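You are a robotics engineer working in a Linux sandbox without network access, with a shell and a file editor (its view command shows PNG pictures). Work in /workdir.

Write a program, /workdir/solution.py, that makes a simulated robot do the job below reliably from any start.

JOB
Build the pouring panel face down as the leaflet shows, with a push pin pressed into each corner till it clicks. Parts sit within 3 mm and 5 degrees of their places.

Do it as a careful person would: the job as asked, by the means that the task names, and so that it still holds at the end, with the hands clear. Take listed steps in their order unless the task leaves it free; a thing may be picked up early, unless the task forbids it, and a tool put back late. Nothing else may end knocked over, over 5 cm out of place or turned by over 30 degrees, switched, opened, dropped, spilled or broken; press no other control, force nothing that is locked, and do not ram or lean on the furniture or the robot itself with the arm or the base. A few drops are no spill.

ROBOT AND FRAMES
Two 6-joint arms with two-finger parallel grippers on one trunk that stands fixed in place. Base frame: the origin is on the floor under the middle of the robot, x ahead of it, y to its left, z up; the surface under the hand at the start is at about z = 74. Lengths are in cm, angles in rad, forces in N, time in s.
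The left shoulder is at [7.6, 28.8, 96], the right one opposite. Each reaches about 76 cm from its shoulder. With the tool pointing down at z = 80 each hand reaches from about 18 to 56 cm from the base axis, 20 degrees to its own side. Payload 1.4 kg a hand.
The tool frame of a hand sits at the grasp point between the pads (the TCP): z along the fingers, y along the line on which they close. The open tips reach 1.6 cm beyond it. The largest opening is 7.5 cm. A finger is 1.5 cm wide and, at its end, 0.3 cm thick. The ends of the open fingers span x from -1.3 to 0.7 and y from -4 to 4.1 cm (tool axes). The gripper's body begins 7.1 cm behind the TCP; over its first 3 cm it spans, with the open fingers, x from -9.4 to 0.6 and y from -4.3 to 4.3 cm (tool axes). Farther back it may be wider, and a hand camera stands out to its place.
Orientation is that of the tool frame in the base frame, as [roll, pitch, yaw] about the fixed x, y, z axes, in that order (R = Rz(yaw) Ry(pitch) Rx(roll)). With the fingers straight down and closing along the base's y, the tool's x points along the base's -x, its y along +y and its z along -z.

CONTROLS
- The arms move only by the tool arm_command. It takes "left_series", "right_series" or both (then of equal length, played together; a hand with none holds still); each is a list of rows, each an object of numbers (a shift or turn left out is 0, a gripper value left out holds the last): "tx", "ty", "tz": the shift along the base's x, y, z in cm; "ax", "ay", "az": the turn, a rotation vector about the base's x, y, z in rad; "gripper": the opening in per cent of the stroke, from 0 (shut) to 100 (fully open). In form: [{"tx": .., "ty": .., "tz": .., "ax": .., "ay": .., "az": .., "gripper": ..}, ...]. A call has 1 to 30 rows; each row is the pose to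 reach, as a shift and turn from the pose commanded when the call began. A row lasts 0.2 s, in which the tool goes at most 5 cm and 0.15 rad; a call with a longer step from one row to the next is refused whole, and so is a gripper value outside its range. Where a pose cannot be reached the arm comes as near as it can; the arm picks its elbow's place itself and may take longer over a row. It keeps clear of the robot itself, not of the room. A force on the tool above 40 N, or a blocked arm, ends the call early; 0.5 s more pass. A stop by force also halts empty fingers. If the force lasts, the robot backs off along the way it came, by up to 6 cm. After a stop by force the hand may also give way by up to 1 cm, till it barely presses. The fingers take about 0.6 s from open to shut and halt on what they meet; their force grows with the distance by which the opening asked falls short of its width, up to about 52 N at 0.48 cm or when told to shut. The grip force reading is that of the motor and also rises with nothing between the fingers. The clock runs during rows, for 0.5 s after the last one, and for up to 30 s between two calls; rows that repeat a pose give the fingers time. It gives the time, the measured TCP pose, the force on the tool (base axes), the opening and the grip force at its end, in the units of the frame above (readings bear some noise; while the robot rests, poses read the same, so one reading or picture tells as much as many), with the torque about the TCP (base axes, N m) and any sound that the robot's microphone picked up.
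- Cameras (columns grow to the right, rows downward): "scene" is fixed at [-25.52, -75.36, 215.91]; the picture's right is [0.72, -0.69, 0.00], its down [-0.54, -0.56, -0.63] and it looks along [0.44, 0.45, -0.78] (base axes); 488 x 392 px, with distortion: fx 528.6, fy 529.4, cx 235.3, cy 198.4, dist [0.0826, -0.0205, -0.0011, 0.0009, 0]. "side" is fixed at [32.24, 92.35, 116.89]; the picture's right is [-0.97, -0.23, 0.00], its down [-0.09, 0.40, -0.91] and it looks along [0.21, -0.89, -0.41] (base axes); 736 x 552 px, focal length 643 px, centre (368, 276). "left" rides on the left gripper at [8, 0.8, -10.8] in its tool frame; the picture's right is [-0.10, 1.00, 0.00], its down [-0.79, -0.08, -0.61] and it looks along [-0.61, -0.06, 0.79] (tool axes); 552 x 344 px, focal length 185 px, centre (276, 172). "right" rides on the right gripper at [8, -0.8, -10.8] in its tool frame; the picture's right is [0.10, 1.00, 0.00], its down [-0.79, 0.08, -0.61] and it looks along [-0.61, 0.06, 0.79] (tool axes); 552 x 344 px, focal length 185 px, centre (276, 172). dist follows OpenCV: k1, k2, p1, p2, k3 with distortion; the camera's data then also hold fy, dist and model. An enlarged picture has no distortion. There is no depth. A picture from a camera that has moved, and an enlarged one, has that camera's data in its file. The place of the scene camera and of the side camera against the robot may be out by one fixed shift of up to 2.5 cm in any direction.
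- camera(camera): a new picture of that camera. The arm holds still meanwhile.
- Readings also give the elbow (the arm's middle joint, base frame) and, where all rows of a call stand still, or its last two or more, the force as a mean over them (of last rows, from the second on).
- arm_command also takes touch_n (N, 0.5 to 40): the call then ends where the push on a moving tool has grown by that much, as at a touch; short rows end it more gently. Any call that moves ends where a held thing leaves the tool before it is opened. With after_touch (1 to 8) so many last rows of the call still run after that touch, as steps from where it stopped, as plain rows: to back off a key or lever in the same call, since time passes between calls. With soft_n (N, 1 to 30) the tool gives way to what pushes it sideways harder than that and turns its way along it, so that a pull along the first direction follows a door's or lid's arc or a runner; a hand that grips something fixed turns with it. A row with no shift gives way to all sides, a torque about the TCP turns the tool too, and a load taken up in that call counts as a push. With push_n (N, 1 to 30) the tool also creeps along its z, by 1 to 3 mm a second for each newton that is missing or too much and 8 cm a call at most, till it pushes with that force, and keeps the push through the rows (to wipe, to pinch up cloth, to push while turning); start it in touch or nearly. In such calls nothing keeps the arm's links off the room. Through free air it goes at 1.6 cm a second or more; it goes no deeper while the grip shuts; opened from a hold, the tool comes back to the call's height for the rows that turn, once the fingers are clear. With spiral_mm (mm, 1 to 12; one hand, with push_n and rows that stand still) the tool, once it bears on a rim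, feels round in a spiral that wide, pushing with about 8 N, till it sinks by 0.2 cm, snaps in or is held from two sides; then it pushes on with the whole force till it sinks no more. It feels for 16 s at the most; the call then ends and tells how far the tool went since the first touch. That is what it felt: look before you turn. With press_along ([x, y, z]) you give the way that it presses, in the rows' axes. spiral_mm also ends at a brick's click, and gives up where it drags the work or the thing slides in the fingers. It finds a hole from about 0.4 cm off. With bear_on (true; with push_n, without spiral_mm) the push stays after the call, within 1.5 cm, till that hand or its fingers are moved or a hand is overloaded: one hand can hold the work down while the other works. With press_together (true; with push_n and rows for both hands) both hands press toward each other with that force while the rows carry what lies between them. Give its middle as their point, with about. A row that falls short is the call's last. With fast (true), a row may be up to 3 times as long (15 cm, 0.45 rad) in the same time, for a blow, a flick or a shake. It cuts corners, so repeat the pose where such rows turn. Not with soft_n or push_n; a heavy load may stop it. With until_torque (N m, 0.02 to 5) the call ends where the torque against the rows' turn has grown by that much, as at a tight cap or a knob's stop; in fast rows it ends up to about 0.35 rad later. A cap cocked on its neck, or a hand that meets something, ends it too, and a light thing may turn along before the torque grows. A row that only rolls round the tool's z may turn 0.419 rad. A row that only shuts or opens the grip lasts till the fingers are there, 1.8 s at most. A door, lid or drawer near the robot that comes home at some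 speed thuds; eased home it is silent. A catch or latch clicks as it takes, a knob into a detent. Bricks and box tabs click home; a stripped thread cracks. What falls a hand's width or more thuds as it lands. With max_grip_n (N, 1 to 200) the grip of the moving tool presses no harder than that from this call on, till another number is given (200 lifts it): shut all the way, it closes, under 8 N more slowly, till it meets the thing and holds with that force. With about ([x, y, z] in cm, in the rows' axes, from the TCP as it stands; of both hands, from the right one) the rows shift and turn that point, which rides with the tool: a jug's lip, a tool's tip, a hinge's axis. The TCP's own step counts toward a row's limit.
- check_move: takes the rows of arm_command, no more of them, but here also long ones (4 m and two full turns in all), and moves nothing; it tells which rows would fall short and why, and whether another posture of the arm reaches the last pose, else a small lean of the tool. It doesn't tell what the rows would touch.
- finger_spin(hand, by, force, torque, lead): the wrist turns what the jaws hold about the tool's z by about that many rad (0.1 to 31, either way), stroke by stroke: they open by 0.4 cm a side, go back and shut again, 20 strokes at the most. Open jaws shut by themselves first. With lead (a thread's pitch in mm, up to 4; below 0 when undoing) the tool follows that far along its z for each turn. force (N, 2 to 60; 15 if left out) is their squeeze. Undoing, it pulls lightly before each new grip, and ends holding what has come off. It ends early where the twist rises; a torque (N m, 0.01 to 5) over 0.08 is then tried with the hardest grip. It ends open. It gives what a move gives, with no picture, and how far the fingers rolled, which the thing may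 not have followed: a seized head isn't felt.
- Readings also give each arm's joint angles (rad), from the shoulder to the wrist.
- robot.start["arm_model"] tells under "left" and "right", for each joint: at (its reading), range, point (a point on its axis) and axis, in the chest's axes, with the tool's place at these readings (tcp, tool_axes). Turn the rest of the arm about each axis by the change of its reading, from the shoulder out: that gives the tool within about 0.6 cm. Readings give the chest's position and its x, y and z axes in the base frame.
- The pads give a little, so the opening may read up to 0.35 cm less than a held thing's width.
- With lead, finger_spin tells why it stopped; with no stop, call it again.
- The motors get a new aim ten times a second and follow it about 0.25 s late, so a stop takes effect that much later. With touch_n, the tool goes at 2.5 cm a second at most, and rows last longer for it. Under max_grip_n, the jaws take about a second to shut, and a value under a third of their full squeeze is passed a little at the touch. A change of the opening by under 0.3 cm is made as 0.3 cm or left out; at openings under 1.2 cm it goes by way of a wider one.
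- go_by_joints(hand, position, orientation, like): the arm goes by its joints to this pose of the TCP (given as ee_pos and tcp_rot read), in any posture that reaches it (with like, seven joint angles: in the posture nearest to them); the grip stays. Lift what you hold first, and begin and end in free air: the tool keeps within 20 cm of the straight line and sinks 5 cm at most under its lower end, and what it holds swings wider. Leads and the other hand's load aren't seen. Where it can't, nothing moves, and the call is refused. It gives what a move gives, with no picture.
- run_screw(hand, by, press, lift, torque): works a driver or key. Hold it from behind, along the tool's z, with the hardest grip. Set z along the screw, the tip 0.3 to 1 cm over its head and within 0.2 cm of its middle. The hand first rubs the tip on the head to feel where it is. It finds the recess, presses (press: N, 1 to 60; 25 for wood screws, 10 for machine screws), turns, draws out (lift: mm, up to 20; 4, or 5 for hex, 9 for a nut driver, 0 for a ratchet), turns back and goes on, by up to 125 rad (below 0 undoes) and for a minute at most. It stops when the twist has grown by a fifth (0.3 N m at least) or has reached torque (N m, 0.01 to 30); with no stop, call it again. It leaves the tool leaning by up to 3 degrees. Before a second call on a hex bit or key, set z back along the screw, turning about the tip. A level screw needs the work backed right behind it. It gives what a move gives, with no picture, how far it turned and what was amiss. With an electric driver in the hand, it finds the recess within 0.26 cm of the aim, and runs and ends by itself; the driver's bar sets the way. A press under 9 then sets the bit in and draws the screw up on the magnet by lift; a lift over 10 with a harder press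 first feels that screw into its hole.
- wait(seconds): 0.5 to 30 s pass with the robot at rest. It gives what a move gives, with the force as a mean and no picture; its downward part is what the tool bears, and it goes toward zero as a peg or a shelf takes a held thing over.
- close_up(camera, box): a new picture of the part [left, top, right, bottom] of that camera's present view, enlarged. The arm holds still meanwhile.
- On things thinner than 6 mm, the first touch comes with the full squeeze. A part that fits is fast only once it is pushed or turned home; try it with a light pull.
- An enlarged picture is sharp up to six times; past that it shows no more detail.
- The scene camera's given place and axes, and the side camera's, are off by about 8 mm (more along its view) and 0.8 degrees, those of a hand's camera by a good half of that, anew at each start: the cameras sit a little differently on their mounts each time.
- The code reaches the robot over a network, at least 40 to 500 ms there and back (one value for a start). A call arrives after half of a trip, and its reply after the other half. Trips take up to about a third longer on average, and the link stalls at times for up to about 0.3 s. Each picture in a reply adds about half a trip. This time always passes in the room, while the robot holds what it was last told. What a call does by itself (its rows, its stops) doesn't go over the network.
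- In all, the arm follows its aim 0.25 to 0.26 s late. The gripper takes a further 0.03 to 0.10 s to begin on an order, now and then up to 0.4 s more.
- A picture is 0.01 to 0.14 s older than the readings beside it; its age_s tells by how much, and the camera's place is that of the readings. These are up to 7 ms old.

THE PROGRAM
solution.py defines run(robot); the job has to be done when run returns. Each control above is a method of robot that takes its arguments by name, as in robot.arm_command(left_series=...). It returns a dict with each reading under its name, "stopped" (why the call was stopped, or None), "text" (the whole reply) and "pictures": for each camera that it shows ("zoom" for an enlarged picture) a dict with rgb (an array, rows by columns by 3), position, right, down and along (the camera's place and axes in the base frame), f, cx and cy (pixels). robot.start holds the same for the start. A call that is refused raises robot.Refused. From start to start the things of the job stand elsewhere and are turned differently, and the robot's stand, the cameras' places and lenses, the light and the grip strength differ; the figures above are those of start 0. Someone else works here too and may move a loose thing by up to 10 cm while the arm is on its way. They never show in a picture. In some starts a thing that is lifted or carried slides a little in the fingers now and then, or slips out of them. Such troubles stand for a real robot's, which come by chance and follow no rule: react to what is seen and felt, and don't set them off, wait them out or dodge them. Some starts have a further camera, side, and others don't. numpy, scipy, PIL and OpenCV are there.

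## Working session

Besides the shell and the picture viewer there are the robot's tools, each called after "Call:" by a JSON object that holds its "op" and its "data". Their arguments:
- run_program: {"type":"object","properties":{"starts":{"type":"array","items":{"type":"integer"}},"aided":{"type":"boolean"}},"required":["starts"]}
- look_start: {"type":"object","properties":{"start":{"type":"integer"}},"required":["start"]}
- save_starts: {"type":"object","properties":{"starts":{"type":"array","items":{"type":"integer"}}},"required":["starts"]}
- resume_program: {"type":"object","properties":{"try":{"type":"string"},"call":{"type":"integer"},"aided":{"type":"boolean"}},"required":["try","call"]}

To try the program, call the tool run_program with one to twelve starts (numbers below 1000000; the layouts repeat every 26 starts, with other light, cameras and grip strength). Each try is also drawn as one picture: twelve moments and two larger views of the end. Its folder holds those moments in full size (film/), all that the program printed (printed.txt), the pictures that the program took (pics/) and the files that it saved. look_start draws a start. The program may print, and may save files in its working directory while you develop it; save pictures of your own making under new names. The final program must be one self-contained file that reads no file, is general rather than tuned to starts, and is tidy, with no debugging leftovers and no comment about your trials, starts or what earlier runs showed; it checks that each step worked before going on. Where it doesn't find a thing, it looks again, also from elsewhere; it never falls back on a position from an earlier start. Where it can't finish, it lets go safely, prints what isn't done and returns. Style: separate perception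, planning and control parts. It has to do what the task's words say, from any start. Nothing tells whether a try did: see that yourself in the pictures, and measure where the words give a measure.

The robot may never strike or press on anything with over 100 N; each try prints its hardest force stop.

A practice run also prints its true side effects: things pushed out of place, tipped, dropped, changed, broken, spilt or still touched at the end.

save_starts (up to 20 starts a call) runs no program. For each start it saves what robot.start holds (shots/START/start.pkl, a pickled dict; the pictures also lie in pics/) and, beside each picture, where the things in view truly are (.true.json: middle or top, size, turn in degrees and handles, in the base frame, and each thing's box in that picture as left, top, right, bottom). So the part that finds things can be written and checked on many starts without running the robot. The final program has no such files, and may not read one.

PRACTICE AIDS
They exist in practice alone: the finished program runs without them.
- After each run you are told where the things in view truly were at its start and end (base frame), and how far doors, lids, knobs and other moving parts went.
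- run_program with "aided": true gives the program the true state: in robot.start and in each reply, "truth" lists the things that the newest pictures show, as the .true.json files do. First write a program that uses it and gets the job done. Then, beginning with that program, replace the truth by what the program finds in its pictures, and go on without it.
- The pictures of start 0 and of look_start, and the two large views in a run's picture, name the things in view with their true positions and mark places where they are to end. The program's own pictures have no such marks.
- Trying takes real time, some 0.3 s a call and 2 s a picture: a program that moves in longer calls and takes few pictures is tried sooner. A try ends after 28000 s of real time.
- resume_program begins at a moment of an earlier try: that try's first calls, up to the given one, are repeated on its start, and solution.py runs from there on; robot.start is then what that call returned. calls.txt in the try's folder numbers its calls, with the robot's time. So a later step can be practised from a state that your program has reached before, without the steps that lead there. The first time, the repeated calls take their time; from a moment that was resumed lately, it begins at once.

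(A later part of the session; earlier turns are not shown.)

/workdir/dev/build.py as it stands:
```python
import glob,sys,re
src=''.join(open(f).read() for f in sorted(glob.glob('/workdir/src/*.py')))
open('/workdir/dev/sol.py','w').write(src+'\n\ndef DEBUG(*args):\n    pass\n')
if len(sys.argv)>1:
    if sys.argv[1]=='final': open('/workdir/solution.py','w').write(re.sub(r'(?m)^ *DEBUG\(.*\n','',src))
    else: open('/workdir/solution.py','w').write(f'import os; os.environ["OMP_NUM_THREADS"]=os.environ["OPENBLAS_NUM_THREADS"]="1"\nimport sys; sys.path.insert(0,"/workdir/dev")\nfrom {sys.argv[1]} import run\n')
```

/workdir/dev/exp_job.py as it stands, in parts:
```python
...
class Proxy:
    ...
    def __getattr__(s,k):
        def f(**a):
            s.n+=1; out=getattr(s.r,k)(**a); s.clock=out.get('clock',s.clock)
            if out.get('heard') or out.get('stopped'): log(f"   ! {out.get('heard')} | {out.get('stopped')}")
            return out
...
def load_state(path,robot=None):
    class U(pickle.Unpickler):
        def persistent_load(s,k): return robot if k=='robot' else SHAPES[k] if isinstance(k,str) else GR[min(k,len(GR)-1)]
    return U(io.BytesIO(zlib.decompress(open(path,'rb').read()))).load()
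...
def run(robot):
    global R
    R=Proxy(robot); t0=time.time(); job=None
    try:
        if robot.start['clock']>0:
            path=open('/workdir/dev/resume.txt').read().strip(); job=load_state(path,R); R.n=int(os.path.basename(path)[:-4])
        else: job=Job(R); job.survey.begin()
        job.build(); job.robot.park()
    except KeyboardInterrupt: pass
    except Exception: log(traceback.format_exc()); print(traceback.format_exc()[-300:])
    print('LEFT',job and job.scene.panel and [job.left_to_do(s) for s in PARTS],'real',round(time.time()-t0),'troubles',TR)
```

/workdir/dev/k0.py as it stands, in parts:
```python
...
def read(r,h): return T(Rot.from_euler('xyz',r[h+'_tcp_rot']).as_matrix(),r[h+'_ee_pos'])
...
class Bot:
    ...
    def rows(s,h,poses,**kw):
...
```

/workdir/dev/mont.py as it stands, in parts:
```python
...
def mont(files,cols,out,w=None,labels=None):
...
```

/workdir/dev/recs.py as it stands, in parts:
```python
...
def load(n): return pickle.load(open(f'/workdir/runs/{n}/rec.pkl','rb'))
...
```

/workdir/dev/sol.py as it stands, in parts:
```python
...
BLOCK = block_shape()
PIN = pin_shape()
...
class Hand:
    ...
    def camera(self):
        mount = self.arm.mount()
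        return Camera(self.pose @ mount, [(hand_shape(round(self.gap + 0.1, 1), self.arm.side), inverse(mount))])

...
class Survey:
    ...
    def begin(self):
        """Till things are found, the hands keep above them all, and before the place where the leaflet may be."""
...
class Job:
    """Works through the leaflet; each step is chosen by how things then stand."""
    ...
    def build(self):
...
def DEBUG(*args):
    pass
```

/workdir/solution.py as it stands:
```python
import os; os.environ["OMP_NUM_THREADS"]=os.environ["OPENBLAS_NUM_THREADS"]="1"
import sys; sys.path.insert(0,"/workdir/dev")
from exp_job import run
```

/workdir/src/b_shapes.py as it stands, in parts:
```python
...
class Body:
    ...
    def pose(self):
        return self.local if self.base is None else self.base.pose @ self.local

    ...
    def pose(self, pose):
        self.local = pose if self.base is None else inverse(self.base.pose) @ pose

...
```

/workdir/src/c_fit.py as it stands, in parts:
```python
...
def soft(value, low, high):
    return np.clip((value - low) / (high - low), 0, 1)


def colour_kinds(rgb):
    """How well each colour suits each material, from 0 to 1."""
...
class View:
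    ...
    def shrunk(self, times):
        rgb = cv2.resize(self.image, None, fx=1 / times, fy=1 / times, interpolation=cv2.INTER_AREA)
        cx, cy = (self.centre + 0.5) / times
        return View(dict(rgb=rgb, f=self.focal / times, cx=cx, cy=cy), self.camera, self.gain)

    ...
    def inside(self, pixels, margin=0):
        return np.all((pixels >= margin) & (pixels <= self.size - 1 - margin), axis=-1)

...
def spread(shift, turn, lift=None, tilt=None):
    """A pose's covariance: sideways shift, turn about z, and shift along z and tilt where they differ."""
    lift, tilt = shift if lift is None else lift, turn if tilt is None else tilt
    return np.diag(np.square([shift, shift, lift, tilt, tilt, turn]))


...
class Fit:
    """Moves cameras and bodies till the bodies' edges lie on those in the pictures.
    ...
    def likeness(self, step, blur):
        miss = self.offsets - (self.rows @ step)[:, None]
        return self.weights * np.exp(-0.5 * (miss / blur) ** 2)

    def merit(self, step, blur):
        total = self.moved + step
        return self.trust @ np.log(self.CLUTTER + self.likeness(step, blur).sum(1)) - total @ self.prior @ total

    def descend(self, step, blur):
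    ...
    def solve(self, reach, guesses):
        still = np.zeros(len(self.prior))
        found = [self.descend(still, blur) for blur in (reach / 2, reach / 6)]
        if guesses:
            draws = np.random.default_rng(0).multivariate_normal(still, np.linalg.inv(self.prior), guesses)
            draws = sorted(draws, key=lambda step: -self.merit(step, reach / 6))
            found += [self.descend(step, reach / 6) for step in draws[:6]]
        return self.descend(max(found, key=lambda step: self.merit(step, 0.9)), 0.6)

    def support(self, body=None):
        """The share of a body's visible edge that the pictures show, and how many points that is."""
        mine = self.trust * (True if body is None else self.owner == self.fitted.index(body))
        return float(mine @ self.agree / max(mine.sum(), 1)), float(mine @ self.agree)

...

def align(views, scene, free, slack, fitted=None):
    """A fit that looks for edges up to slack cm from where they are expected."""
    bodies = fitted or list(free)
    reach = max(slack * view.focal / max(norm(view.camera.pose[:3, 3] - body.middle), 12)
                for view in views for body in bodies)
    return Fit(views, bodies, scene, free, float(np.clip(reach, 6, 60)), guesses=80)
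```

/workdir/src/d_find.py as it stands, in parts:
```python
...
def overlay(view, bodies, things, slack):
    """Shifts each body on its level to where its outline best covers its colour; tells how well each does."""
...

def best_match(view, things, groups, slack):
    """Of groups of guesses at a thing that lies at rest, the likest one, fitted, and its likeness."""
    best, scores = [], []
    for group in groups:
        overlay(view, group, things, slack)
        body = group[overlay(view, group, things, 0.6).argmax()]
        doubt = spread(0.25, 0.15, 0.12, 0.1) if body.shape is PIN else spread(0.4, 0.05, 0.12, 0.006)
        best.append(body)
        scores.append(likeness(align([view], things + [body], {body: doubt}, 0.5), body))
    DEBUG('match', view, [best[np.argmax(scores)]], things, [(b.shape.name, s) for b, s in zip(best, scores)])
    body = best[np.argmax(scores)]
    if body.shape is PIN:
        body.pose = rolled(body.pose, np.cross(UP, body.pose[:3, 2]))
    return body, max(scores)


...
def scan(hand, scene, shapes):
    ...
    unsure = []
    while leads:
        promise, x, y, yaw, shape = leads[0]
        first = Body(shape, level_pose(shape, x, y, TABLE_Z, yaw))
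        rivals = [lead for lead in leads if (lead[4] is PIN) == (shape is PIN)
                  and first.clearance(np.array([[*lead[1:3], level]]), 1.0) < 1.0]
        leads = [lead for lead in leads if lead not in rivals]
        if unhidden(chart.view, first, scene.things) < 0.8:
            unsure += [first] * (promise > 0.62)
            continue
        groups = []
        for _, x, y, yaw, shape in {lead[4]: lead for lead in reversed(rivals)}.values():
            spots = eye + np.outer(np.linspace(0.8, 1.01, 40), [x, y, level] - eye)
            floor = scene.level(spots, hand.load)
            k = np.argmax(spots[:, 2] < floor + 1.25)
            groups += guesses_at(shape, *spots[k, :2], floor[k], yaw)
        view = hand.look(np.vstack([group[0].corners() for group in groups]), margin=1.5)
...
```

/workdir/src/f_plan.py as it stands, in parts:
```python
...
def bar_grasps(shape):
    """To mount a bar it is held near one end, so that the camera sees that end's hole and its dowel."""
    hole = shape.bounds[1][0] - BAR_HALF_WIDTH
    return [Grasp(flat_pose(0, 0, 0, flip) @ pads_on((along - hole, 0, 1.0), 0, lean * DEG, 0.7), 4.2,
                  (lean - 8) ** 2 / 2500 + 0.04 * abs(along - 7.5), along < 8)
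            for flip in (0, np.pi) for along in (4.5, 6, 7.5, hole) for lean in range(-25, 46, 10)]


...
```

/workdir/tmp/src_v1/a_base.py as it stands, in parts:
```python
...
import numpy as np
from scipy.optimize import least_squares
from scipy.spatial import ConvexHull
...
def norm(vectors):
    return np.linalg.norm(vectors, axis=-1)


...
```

```bash
cd /workdir && sed -i 's/unsure += \[first\] \* (promise > 0.62)/unsure += [first] if promise > 0.62 else []/' src/d_find.py && cut -c1-260 runs/022_start4/log.txt | head -42
cat > dev/vv.py <<'EOF'
"""montage of logged views: vv.py run from to [cols]"""
import sys,glob,cv2,os
sys.path.insert(0,'/workdir/dev'); from mont import mont
r,a,b=sys.argv[1],int(sys.argv[2]),int(sys.argv[3]); cols=int(sys.argv[4]) if len(sys.argv)>4 else 3
fs=[f for f in sorted(glob.glob(f'/workdir/runs/{r}/v/*.jpg')) if a<=int(os.path.basename(f)[:4])<=b]
mont([cv2.imread(f) for f in fs[:24]],cols,'/workdir/tmp/p.png',min(552,1400//cols)); print(len(fs))
EOF
python3 dev/vv.py 022_start4 80 135
```

```text
  62 look 0 left [36. 21. 97.] 2 1 2 2 1
  73 look 1 left [34.  4. 96.] 2 2 3 4 1
  78 look 2 left [51. 42. 98.] 2 2 4 4 1
  78 pick long bar left cost 0.1 from [40. 33. 75.] to [51. 12. 75.] relay False q [ 0.34  1.    1.18  0.93  1.43 -1.18]
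  80   confirm 0.60 moved [ 1.1  -0.04  0.24  0.01  0.   -0.  ]
  80 pick long bar left cost 0.1 from [41. 33. 75.] to [51. 12. 75.] relay False q [ 0.34  1.    1.18  0.93  1.43 -1.18]
  82   confirm 0.57 moved [ 0.63  0.01  0.11  0.   -0.   -0.  ]
  84   confirm 0.60 moved [-0.2   0.04 -0.04  0.   -0.    0.  ]
  95   grip 2.34 miss [ 0.07 -0.   -0.04]
  97   load 0.65 gap 2.34 moved [ 0.27 -0.04 -0.09  0.   -0.01  0.01]
  97 mount long bar left cost 0.1 from [41. 33. 80.] to [51. 12. 75.] relay False q [ 0.33  1.01  1.17  0.95  1.44 -1.19]
 100   seat part 0.66 panel 0.79 all 0.71 panel moved [-0.03 -0.06 -0.01 -0.   -0.   -0.  ] part [-0.04 -0.25 -0.16  0.   -0.   -0.  ] off [[-0.01  0.07  5.51] [ 0.26  0.07  5.45] [ 0.12  0.07  5.48]]
 106   seat part 0.48 panel 0.81 all 0.61 panel moved [-0.06 -0.01 -0.01 -0.   -0.    0.  ] part [ 0.02 -0.22  0.08  0.   -0.    0.  ] off [[ 0.02 -0.16  3.23] [-0.11 -0.16  3.18] [-0.04 -0.17  3.21]]
 116   entry miss [[0.01, 0.06, 0.1], [0.09, 0.06, 0.07]]
 120   in [[0.3, 0.12, 2.35], [0.27, 0.12, 2.24], [0.27, 0.12, 2.3]]
 127   seat part 0.56 panel 0.76 all 0.68 panel moved [ 0.09  0.08  0.09  0.   -0.    0.  ] part [-0.02 -0.34 -0.28  0.03  0.01  0.01] off [[-0.27 -0.43  3.01] [-0.18 -0.42  2.33] [-0.22 -0.45  2.67]]
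 130   entry miss [[0.01, -0.02, 0.04], [-0.02, -0.02, 0.04]]
 134   in [[0.07, -0.01, 2.28], [0.02, -0.01, 2.34], [0.04, -0.01, 2.31]]
 139   seat part 0.57 panel 0.62 all 0.59 panel moved [ 0.09 -0.08  0.05  0.    0.   -0.01] part [ 0.    0.05  0.43  0.06  0.   -0.  ] off [[0.   0.17 4.32] [0.03 0.21 3.05] [0.02 0.14 3.68]]
 150   entry miss [[0.05, 0.02, 0.28], [0.08, 0.02, 0.29]]
 154   in [[0.15, 0.09, 1.96], [0.21, 0.09, 2.03], [0.18, 0.09, 1.99]]
 157   seat part 0.52 panel 0.65 all 0.57 panel moved [ 0.15  0.11 -0.12  0.    0.    0.  ] part [ 0.01 -0.27  0.28 -0.05  0.    0.  ] off [[ 0.   -0.32  1.77] [ 0.11 -0.29  3.07] [ 0.05 -0.25  2.42]]
 162   seat part 0.53 panel 0.59 all 0.56 panel moved [-0.02 -0.07  0.08  0.    0.    0.  ] part [-0.   -0.19 -0.24  0.01  0.   -0.  ] off [[-0.02 -0.03  3.17] [-0.01 -0.03  2.97] [-0.02 -0.04  3.07]]
 170   entry miss [[-0.26, 0.04, -0.09], [-0.36, 0.04, -0.07]]
 173   in [[0.26, -0.06, 2.59], [0.33, -0.06, 2.6], [0.28, -0.06, 2.59]]
 180   seat part 0.53 panel 0.69 all 0.61 panel moved [-0.16 -0.03 -0.04 -0.   -0.    0.  ] part [-0.01 -0.09 -0.07 -0.02 -0.   -0.01] off [[ 0.02 -0.07  2.95] [-0.19 -0.06  3.29] [-0.07 -0.05  3.12]]
 185   entry miss [[0.05, -0.02, 0.06], [0.06, -0.02, 0.03]]
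 188   in [[0.14, -0.12, 2.63], [0.14, -0.12, 2.73], [0.13, -0.12, 2.68]]
 189 TROUBLE the long bar does not go on its dowel
 190 mount long bar left cost 0.1 from [51. 12. 83.] to [51. 12. 75.] relay False q [ 0.3   0.98  1.22  0.91  1.41 -1.23]
 193   seat part 0.54 panel 0.58 all 0.56 panel moved [ 0.15  0.    0.08  0.01  0.   -0.01] part [ 0.03  0.44 -1.07  0.15  0.    0.01] off [[-0.08  0.27  6.49] [ 0.34  0.5   3.28] [ 0.11  0.25  4.87]]
 199   seat part 0.57 panel 0.75 all 0.65 panel moved [-0.01  0.01 -0.06 -0.    0.    0.  ] part [ 0.02 -0.29  0.16  0.    0.    0.  ] off [[ 0.01 -0.3   3.38] [-0.11 -0.3   3.3 ] [-0.05 -0.31  3.34]]
 209   entry miss [[0.06, 0.11, 0.08], [0.15, 0.11, 0.07]]
 213   in [[0.2, 0.03, 2.35], [0.24, 0.03, 2.2], [0.21, 0.02, 2.27]]
 220   seat part 0.62 panel 0.79 all 0.70 panel moved [-0.06 -0.03 -0.03 -0.    0.   -0.  ] part [-0.03  0.02 -0.12  0.01 -0.   -0.  ] off [[ 0.03 -0.01  3.31] [-0.16 -0.01  3.07] [-0.06 -0.02  3.19]]
 229   entry miss [[0.26, -0.0, 0.37], [0.3, -0.0, 0.46]]
 233   in [[0.18, 0.1, 2.41], [0.23, 0.1, 2.39], [0.19, 0.1, 2.4]]
 240   seat part 0.53 panel 0.69 all 0.62 panel moved [ 0.04  0.    0.02  0.   -0.    0.  ] part [ 0.   -0.03 -0.02 -0.   -0.   -0.  ] off [[ 0.01 -0.08  3.07] [ 0.02 -0.08  3.19] [ 0.02 -0.08  3.13]]
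 247   entry miss [[-0.01, -0.08, -0.05], [0.01, -0.08, -0.03]]
 251   in [[0.23, 0.03, 2.32], [0.19, 0.03, 2.38], [0.2, 0.03, 2.35]]
 258   seat part 0.55 panel 0.68 all 0.62 panel moved [0.19 0.06 0.11 0.   0.   0.  ] part [ 0.01  0.01  0.02  0.   -0.    0.  ] off [[-0.02 -0.02  3.12] [-0.01 -0.02  3.15] [-0.02 -0.02  3.13]]
 267   entry miss [[0.02, -0.05, -0.06], [0.02, -0.05, -0.02]]
7
```

View /workdir/tmp/p.png

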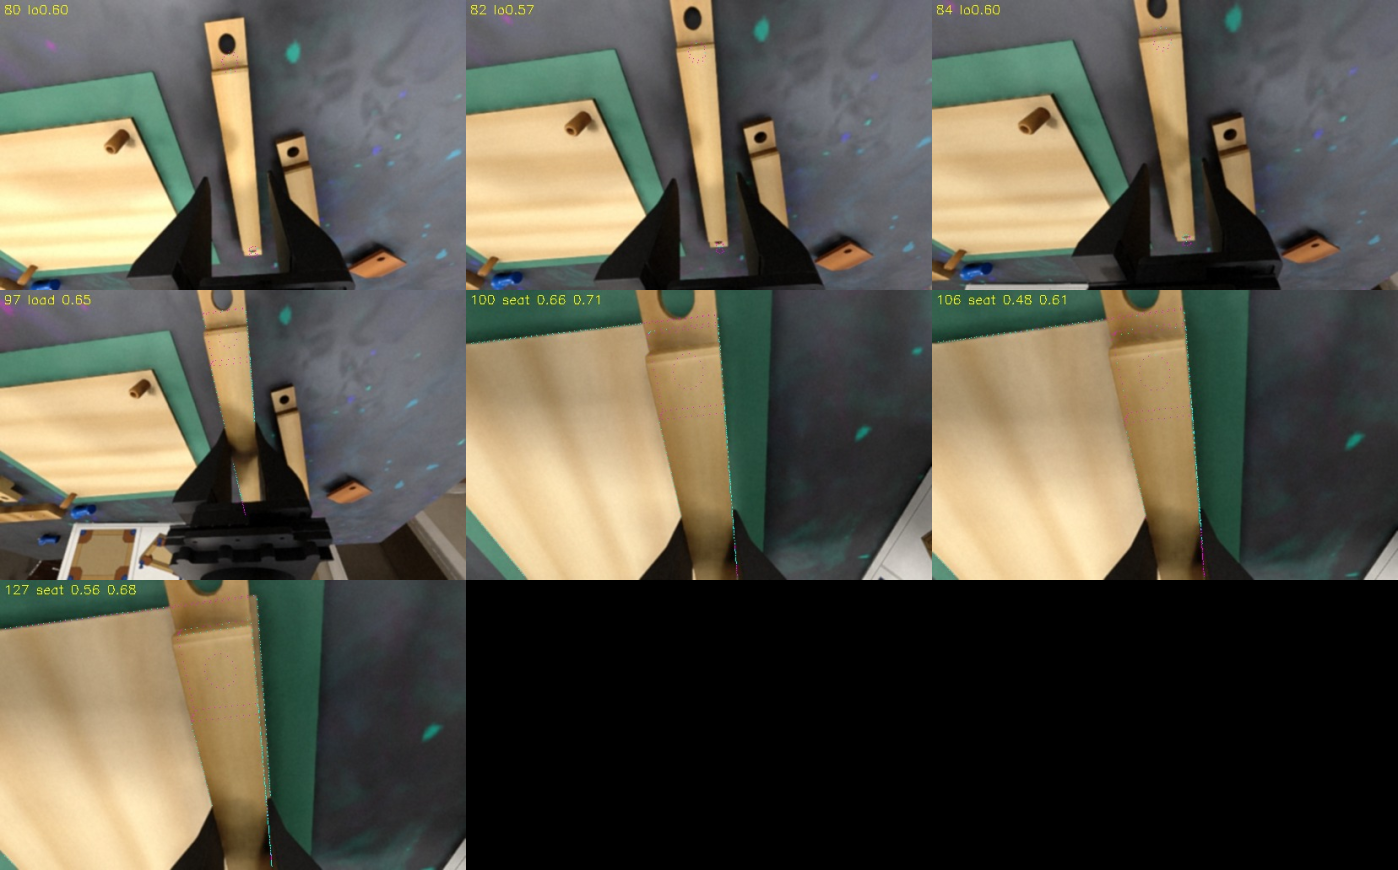

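```bash
cd /workdir && ls runs/022_start4/pics | sed -n '1,4p;60,66p'; ls runs/022_start4/pics | wc -l; du -sh runs/022_start4; sed -n '1,2p;78,81p' runs/022_start4/calls.txt | cut -c1-200; cat runs/022_start4/pics/$(ls runs/022_start4/pics | grep zoom.json | head -1) | head -c 600
```

```text
000_left.json
000_left.png
000_right.json
000_right.png
072_zoom.png
074_zoom.json
074_zoom.png
075_zoom.json
075_zoom.png
076_zoom.json
076_zoom.png
216
37M	runs/022_start4
1 4.2 s arm_command
2 10.6 s arm_command
78 186.4 s close_up
79 191.4 s arm_command
80 191.8 s close_up
81 193.7 s arm_command
{"position": [39.67, 0.61, 108.9], "right": [-0.3197, -0.9407, -0.1138], "down": [-0.9181, 0.2779, 0.2825], "along": [-0.2341, 0.1948, -0.9525], "f": 281.7, "cx": 343.1, "cy": 256.6, "age_s": 0.128}
```

```bash
cd /workdir && cat > dev/ed.py <<'EOF'
def sub(f,a,b):
    f='/workdir/src/'+f if '/' not in f else f; s=open(f).read(); assert s.count(a)==1,(f,s.count(a),a); open(f,'w').write(s.replace(a,b))
def between(f,a,b,new):
    f='/workdir/src/'+f if '/' not in f else f; s=open(f).read(); assert s.count(a)==1,(f,s.count(a),a); i=s.index(a); j=len(s) if b is None else s.index(b,i); open(f,'w').write(s[:i]+new+s[j:])
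EOF
python3 - <<'EOF'
import sys; sys.path.insert(0,'dev')
from ed import *
between('c_fit.py',"        if guesses:\n            draws","    def support(",'''        if guesses and len(self.rows):
            draws = np.random.default_rng(0).multivariate_normal(still, np.linalg.inv(self.prior), guesses)
            found += self.descend_from(draws, reach / 6, 6)
            found += self.descend_from(self.slides(self.best_of(found), reach), max(reach / 20, 1), 3)
        return self.best_of(found)

    def descend_from(self, steps, blur, count):
        return [self.descend(step, blur) for step in sorted(steps, key=lambda step: -self.merit(step, blur))[:count]]

    def best_of(self, steps):
        return self.descend(max(steps, key=lambda step: self.merit(step, 0.9)), 0.6)

    def slides(self, step, reach):
        """Steps either way from step, along the direction that the edges matched so far leave most open."""
        way = eigh(self.rows.T @ self.rows, self.information)[1][:, -1]
        return step + np.outer(np.linspace(-reach, reach, 41), way / max(np.abs(self.rows @ way).max(), 1e-6))

''')
between('c_fit.py',"\n\ndef align(",None,'''
def align(views, scene, free, slack, fitted=None):
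    """A fit that looks for edges up to slack cm from where they are expected."""
    bodies = fitted or list(free)
    reaches = [max(slack * view.focal / max(norm(view.camera.pose[:3, 3] - body.middle), 12) for body in bodies)
               for view in views]
    if max(reaches) > 50:
        small = [view.shrunk(reach / 30) if reach > 30 else view for view, reach in zip(views, reaches)]
        Fit(small, bodies, scene, free, 30, guesses=80)
        return Fit(views, bodies, scene, free, 7.5)
    return Fit(views, bodies, scene, free, max(*reaches, 6), guesses=80)
''')
sub('a_base.py',"from scipy.optimize","from scipy.linalg import eigh\nfrom scipy.optimize")
sub('f_plan.py',"(lean - 8) ** 2 / 2500 + 0.04 * abs(along - 7.5), along < 8)","(lean - 8) ** 2 / 2500 + {6: 0.0, 7.5: 0.6}.get(along, 0.1), along < 8)")
between('d_find.py',"def best_match(","    DEBUG('match', view, [best",'''def best_match(view, things, groups, slack):
    """Of groups of guesses at a thing that lies at rest, the likest one, fitted, and its likeness."""
    best, scores = [], []
    for group in groups:
        body = group[0]
        if len(group) > 1:
            overlay(view, group, things, slack)
            body = group[overlay(view, group, things, 0.6).argmax()]
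        doubt = spread(0.25, 0.15, 0.12, 0.1) if body.shape is PIN else spread(0.5, 0.05, 0.12, 0.006)
        best.append(body)
        scores.append(likeness(align([view], things + [body], {body: doubt}, 0.5 if body.shape in (PIN, BLOCK) else 1.8), body))
''')
f='/workdir/dev/exp_job.py'
sub(f,"            if out.get('heard')","            pickle.dump((s.n,k,{**out,'pictures':{n:{**p,'rgb':None} for n,p in out.get('pictures',{}).items()}}),open('replies.pkl','ab'))\n            if out.get('heard')")
open('/workdir/dev/replay.py','w').write('''"""replay.py run checkpoint last_call : re-runs the job offline on recorded replies (output in runs/replay)"""
import sys,os,shutil; sys.path.insert(0,'/workdir/dev')
import exp_job as E
from xp import *
def replies(run):
    R={}; f=open(f'/workdir/runs/{run}/replies.pkl','rb')
    while True:
        try: n,k,o=pickle.load(f); R[n]=(k,o)
        except EOFError: return R
def rgb(run,n,name): return cv2.imread(f'/workdir/runs/{run}/pics/{n:03d}_{name}.png')[...,::-1].copy()
class Fake:
    Refused=Exception
    def __init__(s,run,n,last):
        s.run,s.n,s.last,s.R=run,n,last,replies(run); p=f'/workdir/runs/{run}/start.pkl'; s.start=pickle.load(open(p,'rb')) if os.path.exists(p) else None
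    def __getattr__(s,k):
        def f(**a):
            s.n+=1
            if s.n>s.last or s.n not in s.R or s.R[s.n][0]!=k: print('replay ends at',s.n,k); raise KeyboardInterrupt
            o=s.R[s.n][1]; return {**o,'pictures':{n:{**p,'rgb':rgb(s.run,s.n,n)} for n,p in o['pictures'].items()}}
        return f
def open_at(run,n,last=10**6):
    shutil.rmtree('/workdir/runs/replay',ignore_errors=True); os.makedirs('/workdir/runs/replay'); os.chdir('/workdir/runs/replay')
    E.R=E.Proxy(Fake(run,n,last)); E.R.n=n; E.MAXTR=99
    return E.load_state(f'/workdir/runs/{run}/st/{n}.pkl',E.R) if n else Job(E.R)
if __name__=='__main__':
    n=int(sys.argv[2]); job=open_at(sys.argv[1],n,int(sys.argv[3]))
    try:
        if not n: job.survey.begin()
        job.build()
    except KeyboardInterrupt: pass
    print(open('log.txt').read())
''')
sub(f,"        else: job=Job(R)","        else: pickle.dump(robot.start,open('start.pkl','wb')); job=Job(R)")
EOF
echo 3 > dev/maxtr.txt; python3 dev/build.py exp_job && cd dev && python3 -c "import exp_job"
```

```text
(no output)
```

Call:
{"op": "run_program", "data": {"starts": [4,7]}}

```text
start 4: the program ran to its end; ended at 846 s after 553 calls; force stops 0; side effects: pp corner1 is still touched; picture: runs/023_start4/film.png
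truly, at the start (base frame, cm): long bar middle [39.5, 32.9, 75.0], turned -1.0 degrees; short bar middle [40.1, -9.3, 75.0], turned -4.0 degrees; long bar middle [47.7, 40.0, 75.0], turned -168.0 degrees; short bar middle [41.1, -15.1, 75.0], turned 1.0 degrees; corner block middle [56.4, 50.3, 74.9], turned 140.0 degrees; corner block middle [29.3, 56.9, 74.9], turned -168.0 degrees; corner block middle [41.8, -28.8, 74.9], turned 16.0 degrees; corner block middle [52.6, -33.5, 74.9], turned 76.0 degrees; blue push pin middle [37.8, -6.6, 75.2], turned -104.0 degrees; blue push pin middle [53.5, -23.0, 75.4], turned 163.0 degrees; blue push pin middle [56.7, -2.4, 75.2], turned 166.0 degrees; blue push pin middle [69.8, -22.9, 75.2], turned -9.0 degrees; birch panel middle [42.0, 12.0, 75.9], turned -90.0 degrees
truly, at the end (base frame, cm): long bar middle [51.1, 12.1, 75.9], turned -90.0 degrees; short bar middle [42.1, 23.6, 75.9], turned 0.0 degrees; long bar middle [33.1, 12.0, 75.9], turned 90.0 degrees; short bar middle [42.1, 0.6, 75.9], turned 0.0 degrees; corner block middle [56.4, 50.3, 74.9], turned 140.0 degrees; corner block middle [49.1, 22.1, 81.2], turned 0.0 degrees; corner block middle [41.8, -28.8, 74.9], turned 16.0 degrees; corner block middle [52.6, -33.5, 74.9], turned 76.0 degrees; blue push pin middle [37.9, -6.1, 75.2], turned -101.0 degrees; blue push pin middle [53.5, -23.0, 75.4], turned 163.0 degrees; blue push pin middle [56.7, -2.4, 75.2], turned 166.0 degrees; blue push pin middle [69.8, -22.9, 75.2], turned -9.0 degrees; birch panel middle [42.1, 12.0, 75.9], turned -90.0 degrees; panel leaflet middle [75.7, 9.1, 87.3], turned -98.0 degrees
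LEFT [0, 0, 4, 4] real 345 troubles ['312:a short bar does not sit right', '461:the corner block does not go on ', '552:the corner block does not go on ']

start 7: the program ran to its end; ended at 809 s after 671 calls; force stops 0; side effects: pp corner0 is still touched; picture: runs/023_start7/film.png
truly, at the start (base frame, cm): long bar middle [40.6, 32.5, 75.0], turned -177.0 degrees; short bar middle [32.9, -9.5, 75.0], turned 1.0 degrees; long bar middle [37.5, 42.7, 75.0], turned -11.0 degrees; short bar middle [34.5, -14.8, 75.0], turned -1.0 degrees; corner block middle [29.5, 54.5, 74.9], turned 65.0 degrees; corner block middle [39.5, 54.9, 74.9], turned -14.0 degrees; corner block middle [37.6, -31.3, 74.9], turned -41.0 degrees; corner block middle [24.2, -21.0, 74.9], turned -94.0 degrees; blue push pin middle [40.3, -4.4, 75.3], turned -38.0 degrees; blue push pin middle [57.0, 1.9, 75.2], turned -94.0 degrees; blue push pin middle [52.2, 12.4, 75.2], turned -137.0 degrees; blue push pin middle [55.9, -17.5, 75.2], turned -120.0 degrees; birch panel middle [37.0, 12.0, 75.9], turned -90.0 degrees
truly, at the end (base frame, cm): long bar middle [28.0, 12.0, 75.9], turned 90.0 degrees; short bar middle [37.0, 23.5, 75.9], turned 0.0 degrees; long bar middle [45.9, 12.0, 75.9], turned -90.0 degrees; short bar middle [36.9, 0.4, 75.9], turned 0.0 degrees; corner block middle [44.3, 2.1, 82.4], turned -90.0 degrees; corner block middle [44.4, 21.9, 76.4], turned -1.0 degrees; corner block middle [37.6, -31.3, 74.9], turned -41.0 degrees; corner block middle [24.2, -21.0, 74.9], turned -94.0 degrees; blue push pin middle [40.3, -4.4, 75.3], turned -38.0 degrees; blue push pin middle [57.0, 1.9, 75.2], turned -94.0 degrees; blue push pin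 middle [52.2, 12.4, 75.2], turned -137.0 degrees; blue push pin middle [55.9, -17.5, 75.2], turned -120.0 degrees; birch panel middle [37.0, 12.0, 75.9], turned -90.0 degrees; panel leaflet middle [73.4, 7.8, 87.3], turned -88.0 degrees
LEFT [0, 0, 3, 4] real 386 troubles ['484:the corner block does not go on ', '574:the corner block does not go on ', '670:the corner block does not go on ']
```

```bash
cd /workdir && cat > dev/lg.sh <<'EOF'
#!/bin/bash
# lg.sh run from to : compact log
awk -v a=$2 -v b=$3 '$1>=a && $1<=b' /workdir/runs/$1/log.txt | sed -E 's/-?0\.( |\]|,)/0\1/g; s/-?0\.0(,|\])/0\1/g; s/ +/ /g; s/\[ /[/g; s/ \]/]/g; s/0\.([0-9])/.\1/g; s/,//g' | cut -c1-${4:-200}
EOF
chmod +x dev/lg.sh; dev/lg.sh 023_start4 70 425; python3 dev/vv.py 023_start4 350 410 4
```

```text
 75 look 2 left [42. 2. 99.] 2 1 3 4 1
 80 look 3 left [51. 42. 97.] 2 1 4 4 1
 88 look 4 left [32. -12. 92.] 2 2 4 4 1
 88 pick long bar left cost .1 from [40 33. 75.] to [51. 12. 75.] relay False q [.31 .98 1.22 .92 1.43 -1.21]
 90 confirm .91 moved [.06 .03 .18 0 0 0]
 92 confirm .89 moved [-.02 -.02 -.01 0 0 0]
 102 grip 2.34 miss [-.01 -.04 -.08]
 104 load .86 gap 2.34 moved [.06 -.02 .19 0 -.03 .02]
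 104 mount long bar left cost .1 from [39. 33. 80] to [51. 12. 75.] relay False q [.32 1. 1.2 .93 1.46 -1.22]
 107 seat part .68 panel .67 all .67 panel moved [-.01 -.04 0 0 0 0] part [-.07 .01 -.27 .02 0 -.01] off [[-.01 .3 5.54] [.13 .3 5.06] [.06 .28 5.3]]
 111 seat part .66 panel .68 all .67 panel moved [0 -.02 -.02 0 0 0] part [0 0 .02 0 0 0] off [[-.02 -.05 3.38] [-.02 -.05 3.39] [-.03 -.04 3.39]]
 120 entry miss [[-.14 .12 -.15] [-.13 .12 -.18]]
 123 in [[.06 .03 2.54] [.06 .03 2.59] [.06 .03 2.57]]
 130 seat part .67 panel .74 all .71 panel moved [.02 -.02 .07 0 0 0] part [-.01 -.01 -.04 0 0 0] off [[-.21 .14 2.95] [-.15 .14 2.83] [-.16 .13 2.89]]
 139 entry miss [[-.01 -.01 .24] [.01 -.01 .22]]
 143 in [[.18 -.07 2.33] [.14 -.07 2.39] [.15 -.07 2.36]]
 150 seat part .69 panel .63 all .66 panel moved [0 -.02 -.01 0 0 0] part [.01 0 .08 0 0 0] off [[.06 -.02 3.26] [.06 -.02 3.37] [.06 -.01 3.31]]
 158 entry miss [[.03 -.06 -.05] [0 -.06 -.05]]
 162 in [[.02 .09 1.75] [.01 .09 1.77] [.01 .09 1.76]]
 170 seat part .64 panel .72 all .68 panel moved [0 .08 -.06 0 0 0] part [-.01 .1 -.41 .04 0 0] off [[0 .11 .15] [-.01 .13 -.82] [0 .08 -.34]]
 175 seat part .92 panel .78 all .85 panel moved [0 -.06 .02 0 0 0] part [0 -.03 .01 .01 -.01 0] off [[-.01 .03 .07] [.01 .03 -.07] [-.01 .02 0]]
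 175 pick long bar left cost 1.9 from [48. 40 75.] to [33. 12. 75.] relay False q [.49 .46 2.18 .46 1.43 -1.02]
 177 confirm .91 moved [.03 -.01 .28 0 0 0]
 179 confirm .89 moved [-.03 -.03 -.08 0 0 0]
 192 grip 2.34 miss [-.12 -.02 -.16]
 194 load .83 gap 2.34 moved [.11 -.01 .08 .01 -.02 .01]
 194 mount long bar left cost 1.9 from [48. 40 80] to [33. 12. 75.] relay False q [.5 .48 2.17 .48 1.45 -1.03]
 197 seat part .73 panel .42 all .68 panel moved [0 -.05 .01 -.01 -.01 0] part [-.02 0 -.17 .01 0 0] off [[-.17 .27 5.29] [.07 .27 4.7] [-.03 .25 4.99]]
 200 seat part .79 panel .48 all .74 panel moved [-.01 .02 -.03 0 0 0] part [0 0 .01 0 0 0] off [[0 .02 3.64] [.11 .02 3.6] [.06 .02 3.62]]
 202 entry miss [[.04 .02 .06] [.04 .02 .06]]
 206 in [[0 .03 1.65] [.01 .03 1.67] [.01 .03 1.66]]
 214 seat part .77 panel .54 all .74 panel moved [.03 0 0 0 0 0] part [0 .01 -.09 .01 0 0] off [[-.01 .01 .04] [-.04 .01 0] [-.03 .01 .02]]
 219 seat part .83 panel .47 all .73 panel moved [-.03 -.05 0 0 0 0] part [-.08 -.02 .08 0 0 0] off [[-.02 .02 .16] [-.08 .02 .06] [-.04 .02 .11]]
 219 pick short bar right cost 1.0 from [41. -15. 75.] to [42. 0 75.] relay False q [.7 .96 1.26 .87 1.61 .68]
 222 confirm .96 moved [.04 0 .03 -.01 .01 0]
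 224 confirm .95 moved [.01 .06 .03 -.01 0 0]
 235 grip 2.34 miss [0 -.03 -.08]
 237 load .72 gap 2.34 moved [.06 -.06 .05 0 -.02 .01]
 237 mount short bar right cost 1.0 from [41. -15. 80] to [42. 0 75.] relay False q [.69 .98 1.22 .9 1.59 .68]
 240 seat part .86 panel .77 all .76 panel moved [.08 .11 -.1 .01 0 0] part [-.01 .02 -.07 0 .01 0] off [[.06 -.16 5.87] [.06 -.12 5.74] [.06 -.14 5.8]]
 246 seat part .77 panel .88 all .83 panel moved [.02 .12 .02 -.01 0 0] part [-.02 .02 -.19 .01 .01 0] off [[-.1 -.29 2.] [-.11 -.28 1.6] [-.11 -.28 1.8]]
 255 entry miss [[-.08 .03 -.02] [-.08 .03 -.03]]
 259 in [[0 -.01 .86] [0 -.01 .86] [0 -.01 .86]]
 264 seat part .81 panel .65 all .83 panel moved [-.04 -.1 .01 0 .01 0] part [.02 -.01 -.04 -.01 0 0] off [[.12 .04 -.1] [.12 .07 .04] [.12 .06 -.03]]
 269 seat part .95 panel .71 all .82 panel moved [-.08 .07 .1 0 0 0] part [.03 .11 .11 0 0 0] off [[.1 .05 -.01] [.1 .04 -.01] [.1 .04 -.01]]
 269 pick short bar left cost 1.9 from [40 -9. 75.] to [42. 23. 75.] relay False q [.2 .35 2.41 -.04 1.61 .23]
 272 confirm .91 moved [.01 -.01 .04 0 0 0]
 274 confirm .91 moved [.01 .01 -.04 0 0 0]
 284 grip 2.32 miss [.02 .13 -.17]
 286 load .62 gap 2.32 moved [.1 .02 .06 .03 0 .01]
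 286 mount short bar left cost 1.0 from [40 -9. 79.] to [42. 23. 75.] relay False q [.24 .36 2.39 -.02 1.69 .23]
 289 seat part .68 panel .76 all .74 panel moved [.17 -.09 -.04 0 -.01 0] part [-.01 .13 .03 .08 0 0] off [[-.43 -.44 5.36] [-.43 -.47 4.89] [-.43 -.45 5.13]]
 294 seat part .56 panel .57 all .65 panel moved [-.06 .02 -.01 0 0 0] part [-.03 .01 0 .01 0 0] off [[-.02 .01 2.24] [-.02 0 2.26] [-.02 .01 2.25]]
 298 entry miss [[-.01 .04 -.09] [-.01 .02 -.1]]
 302 in [[.01 .01 .83] [.01 .01 .8] [.01 .01 .82]]
 307 seat part .49 panel .48 all .65 panel moved [.01 -.06 -.01 0 0 0] part [.08 -.02 -.02 -.01 -.01 0] off [[-.01 -.07 .03] [-.01 -.04 .12] [-.01 -.05 .08]]
 312 seat part .86 panel .77 all .85 panel moved [-.08 -.02 .05 0 0 0] part [-.35 -.01 .34 0 .01 0] off [[-.26 .01 .39] [-.26 .02 .16] [-.26 .01 .28]]
 312 TROUBLE a short bar does not sit right
 312 pick short bar left cost 1.0 from [42. 23. 76.] to [42. 23. 75.] relay False q [.16 .61 1.93 .53 1.53 .21]
 314 confirm .93 moved [.19 .02 -.07 0 0 0]
 316 confirm .90 moved [.03 0 -.05 0 0 0]
 326 grip 2.32 miss [-.01 .09 -.04]
 328 load .80 gap 2.32 moved [.08 .02 -.13 0 -.02 .01]
 328 mount short bar left cost 1.0 from [42. 23. 81.] to [42. 23. 75.] relay False q [.15 .62 1.91 .55 1.52 .19]
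 331 seat part .71 panel .80 all .74 panel moved [.1 .01 -.04 0 -.01 0] part [.02 -.01 .02 0 -.01 0] off [[-.37 .03 5.35] [-.37 .1 5.03] [-.37 .06 5.19]]
 335 seat part .69 panel .59 all .72 panel moved [-.05 .02 -.01 0 0 0] part [-.01 0 -.04 0 .01 0] off [[-.12 -.01 2.32] [-.12 -.01 2.26] [-.12 -.01 2.29]]
 340 entry miss [[-.05 .03 -.04] [-.05 .03 -.1]]
 344 in [[.07 .02 .63] [.06 .03 .73] [.06 .03 .68]]
 349 seat part .67 panel .56 all .71 panel moved [.04 .02 -.02 0 0 0] part [.02 0 .05 0 -.01 0] off [[.07 .01 .02] [.07 0 .22] [.07 0 .12]]
 354 seat part .96 panel .85 all .88 panel moved [-.02 .01 .07 0 0 0] part [.05 .01 .1 0 0 0] off [[.07 .01 0] [.07 .01 .03] [.07 .01 .01]]
 354 pick corner block left cost .3 from [30 57. 75.] to [50 22. 75.] relay False q [.23 .85 1.4 .87 1.43 -1.29]
 356 confirm 1.13 moved [.05 .32 .01 0 0 0]
 358 confirm 1.11 moved [-.01 .03 -.06 0 0 0]
 368 grip 5.52 miss [-.02 .09 .06]
 370 load .84 gap 5.52 moved [.12 .08 -.05 0 -.01 .01]
 370 mount corner block left cost .3 from [30 57. 80] to [50 22. 75.] relay False q [.23 .85 1.41 .86 1.43 -1.3]
 374 seat part .89 panel .84 all .84 panel moved [-.09 -.03 -.05 0 0 0] part [0 -.04 -.04 0 0 0] off [[-.12 .37 5.81] [-.09 .34 5.81]]
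 377 seat part .90 panel .61 all .91 panel moved [-.01 .01 -.02 0 0 0] part [.02 .04 .04 0 -.01 0] off [[-.28 -.28 2.07] [-.27 -.29 2.06]]
 384 entry miss [[.05 0 -.11]]
 388 in [[.06 .07 .28] [.06 .07 .27]]
 393 seat part .90 panel .90 all .90 panel moved [.09 -.07 .09 -.01 0 0] part [-.02 -.03 -.03 0 0 0] off [[-.46 -.27 1.88] [-.46 -.27 1.87]]
 399 entry miss [[-.01 0 .03]]
 403 in [[-.05 .06 .29] [-.05 .05 .29]]
 409 seat part .90 panel .90 all .89 panel moved [-.02 -.01 .01 0 0 0] part [0 .01 .01 0 0 0] off [[-.55 -.23 1.84] [-.55 -.23 1.85]]
 416 entry miss [[.02 -.01 .02]]
 420 in [[0 .21 .29] [.01 .2 .29]]
8
```

View /workdir/tmp/p.png

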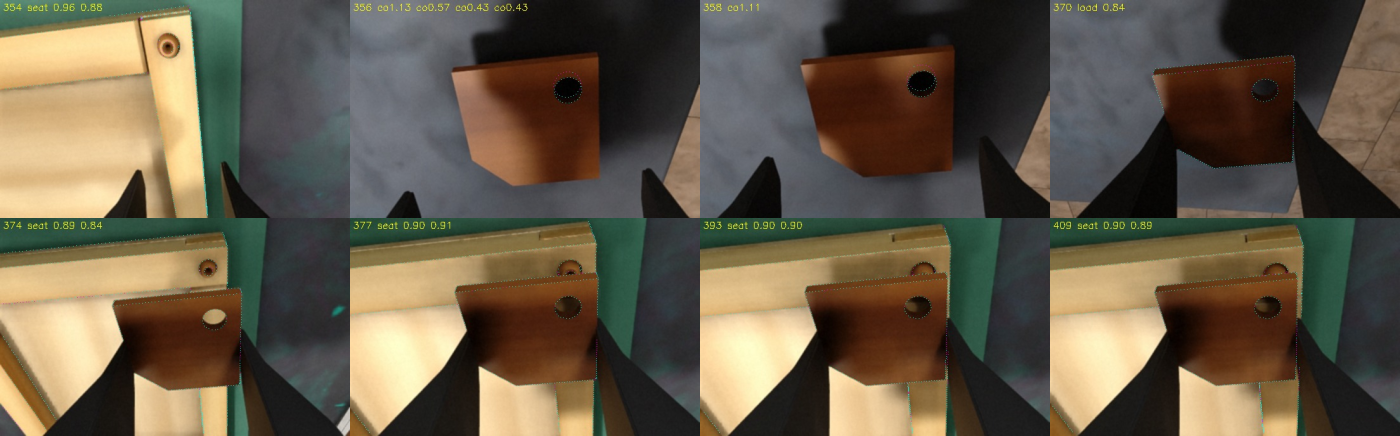

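```bash
cd /workdir && python3 - <<'EOF'
import sys; sys.path.insert(0,'dev')
from ed import *
between('c_fit.py',"        level = np.sqrt(rgb + 8)\n","        best = np.argsort(-weight",'''        slope = np.zeros_like(rgb)
        slope[:, 1:-1] = (rgb[:, 2:] - rgb[:, :-2]) / 2
        steep, change = norm(slope), norm(slope / np.sqrt(rgb + 8)) / 2
        skew = norm(np.sqrt(strips[2] + 8) - np.sqrt(strips[0] + 8)) / 3
        kinds = colour_kinds(rgb)
        rows = np.arange(len(rgb))
        suits = np.zeros_like(change)
        suits[:, 2:-2] = kinds[rows, :-4, self.sides[:, 0]] * kinds[rows, 4:, self.sides[:, 1]]
        before, after = np.roll(steep, 1, 1), np.roll(steep, -1, 1)
        peak = (steep > before) & (steep >= after) & self.view.inside(line, 1)
        weight = peak * suits * change ** 2 / (change ** 2 + 0.25 ** 2) * soft(change - skew, 0, 0.6 * change + 1e-6)
        weight *= soft(change, 0.05, 0.12)
        fine = steps + 0.5 * (before - after) / np.minimum(before - 2 * steep + after, -1e-6)
''')
EOF
export OMP_NUM_THREADS=1 OPENBLAS_NUM_THREADS=1; python3 dev/build.py; for c in "88 111" "175 200" "219 246" "269 294"; do python3 dev/replay.py 023_start4 $c >/dev/null; dev/lg.sh replay 0 999 | grep -E "confirm|load|seat"; done; python3 dev/vv.py 023_start4 104 200 4
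```

```text
 90 confirm .00 moved [.15 .12 .09 0 0 .04]
12[ WARN:0@0.585] global loadsave.cpp:275 findDecoder imread_('/workdir/runs/023_start4/pics/177_zoom.png'): can't open/read file: check file path/integrity
Traceback (most recent call last):
  File "/workdir/dev/replay.py", line 29, in <module>
    job.build()
    ~~~~~~~~~^^
  File "/workdir/dev/sol.py", line 1973, in build
    self.step(shape)
    ~~~~~~~~~^^^^^^^
  File "/workdir/dev/sol.py", line 1948, in step
    worker.pick(move)
    ~~~~~~~~~~~^^^^^^
  File "/workdir/dev/sol.py", line 1771, in pick
    self.confirm(hand, part, {PIN: (0, 180), BLOCK: (0, 90, 180, 270)}.get(part.shape, (0,)))
    ~~~~~~~~~~~~^^^^^^^^^^^^^^^^^^^^^^^^^^^^^^^^^^^^^^^^^^^^^^^^^^^^^^^^^^^^^^^^^^^^^^^^^^^^^
  File "/workdir/dev/sol.py", line 1741, in confirm
    view = hand.look(part.corners(), margin=1.5)
  File "/workdir/dev/sol.py", line 1554, in look
    return View(self.listen(self.robot.close_up(camera=self.name, box=box))['pictures']['zoom'], camera, self.gain)
                            ~~~~~~~~~~~~~~~~~~~^^^^^^^^^^^^^^^^^^^^^^^^^^^
  File "/workdir/dev/exp_job.py", line 10, in f
    s.n+=1; out=getattr(s.r,k)(**a); s.clock=out.get('clock',s.clock)
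                ~~~~~~~~~~~~~~^^^^^
  File "/workdir/dev/replay.py", line 19, in f
    o=s.R[s.n][1]; return {**o,'pictures':{n:{**p,'rgb':rgb(s.run,s.n,n)} for n,p in o['pictures'].items()}}
                                                        ~~~^^^^^^^^^^^^^
  File "/workdir/dev/replay.py", line 10, in rgb
    def rgb(run,n,name): return cv2.imread(f'/workdir/runs/{run}/pics/{n:03d}_{name}.png')[...,::-1].copy()
                                ~~~~~~~~~~~~~~~~~~~~~~~~~~~~~~~~~~~~~~~~~~~~~~~~~~~~~~~~~~^^^^^^^^^^
TypeError: 'NoneType' object is not subscriptable
[ WARN:0@0.674] global loadsave.cpp:275 findDecoder imread_('/workdir/runs/023_start4/pics/222_zoom.png'): can't open/read file: check file path/integrity
Traceback (most recent call last):
  File "/workdir/dev/replay.py", line 29, in <module>
    job.build()
    ~~~~~~~~~^^
  File "/workdir/dev/sol.py", line 1973, in build
    self.step(shape)
    ~~~~~~~~~^^^^^^^
  File "/workdir/dev/sol.py", line 1948, in step
    worker.pick(move)
    ~~~~~~~~~~~^^^^^^
  File "/workdir/dev/sol.py", line 1771, in pick
    self.confirm(hand, part, {PIN: (0, 180), BLOCK: (0, 90, 180, 270)}.get(part.shape, (0,)))
    ~~~~~~~~~~~~^^^^^^^^^^^^^^^^^^^^^^^^^^^^^^^^^^^^^^^^^^^^^^^^^^^^^^^^^^^^^^^^^^^^^^^^^^^^^
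  File "/workdir/dev/sol.py", line 1741, in confirm
    view = hand.look(part.corners(), margin=1.5)
  File "/workdir/dev/sol.py", line 1554, in look
    return View(self.listen(self.robot.close_up(camera=self.name, box=box))['pictures']['zoom'], camera, self.gain)
                            ~~~~~~~~~~~~~~~~~~~^^^^^^^^^^^^^^^^^^^^^^^^^^^
  File "/workdir/dev/exp_job.py", line 10, in f
    s.n+=1; out=getattr(s.r,k)(**a); s.clock=out.get('clock',s.clock)
                ~~~~~~~~~~~~~~^^^^^
  File "/workdir/dev/replay.py", line 19, in f
    o=s.R[s.n][1]; return {**o,'pictures':{n:{**p,'rgb':rgb(s.run,s.n,n)} for n,p in o['pictures'].items()}}
                                                        ~~~^^^^^^^^^^^^^
  File "/workdir/dev/replay.py", line 10, in rgb
    def rgb(run,n,name): return cv2.imread(f'/workdir/runs/{run}/pics/{n:03d}_{name}.png')[...,::-1].copy()
                                ~~~~~~~~~~~~~~~~~~~~~~~~~~~~~~~~~~~~~~~~~~~~~~~~~~~~~~~~~~^^^^^^^^^^
TypeError: 'NoneType' object is not subscriptable
[ WARN:0@0.700] global loadsave.cpp:275 findDecoder imread_('/workdir/runs/023_start4/pics/272_zoom.png'): can't open/read file: check file path/integrity
Traceback (most recent call last):
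  File "/workdir/dev/replay.py", line 29, in <module>
    job.build()
    ~~~~~~~~~^^
  File "/workdir/dev/sol.py", line 1973, in build
    self.step(shape)
    ~~~~~~~~~^^^^^^^
  File "/workdir/dev/sol.py", line 1948, in step
    worker.pick(move)
    ~~~~~~~~~~~^^^^^^
  File "/workdir/dev/sol.py", line 1771, in pick
    self.confirm(hand, part, {PIN: (0, 180), BLOCK: (0, 90, 180, 270)}.get(part.shape, (0,)))
    ~~~~~~~~~~~~^^^^^^^^^^^^^^^^^^^^^^^^^^^^^^^^^^^^^^^^^^^^^^^^^^^^^^^^^^^^^^^^^^^^^^^^^^^^^
  File "/workdir/dev/sol.py", line 1741, in confirm
    view = hand.look(part.corners(), margin=1.5)
  File "/workdir/dev/sol.py", line 1554, in look
    return View(self.listen(self.robot.close_up(camera=self.name, box=box))['pictures']['zoom'], camera, self.gain)
                            ~~~~~~~~~~~~~~~~~~~^^^^^^^^^^^^^^^^^^^^^^^^^^^
  File "/workdir/dev/exp_job.py", line 10, in f
    s.n+=1; out=getattr(s.r,k)(**a); s.clock=out.get('clock',s.clock)
                ~~~~~~~~~~~~~~^^^^^
  File "/workdir/dev/replay.py", line 19, in f
    o=s.R[s.n][1]; return {**o,'pictures':{n:{**p,'rgb':rgb(s.run,s.n,n)} for n,p in o['pictures'].items()}}
                                                        ~~~^^^^^^^^^^^^^
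  File "/workdir/dev/replay.py", line 10, in rgb
    def rgb(run,n,name): return cv2.imread(f'/workdir/runs/{run}/pics/{n:03d}_{name}.png')[...,::-1].copy()
                                ~~~~~~~~~~~~~~~~~~~~~~~~~~~~~~~~~~~~~~~~~~~~~~~~~~~~~~~~~~^^^^^^^^^^
TypeError: 'NoneType' object is not subscriptable
```

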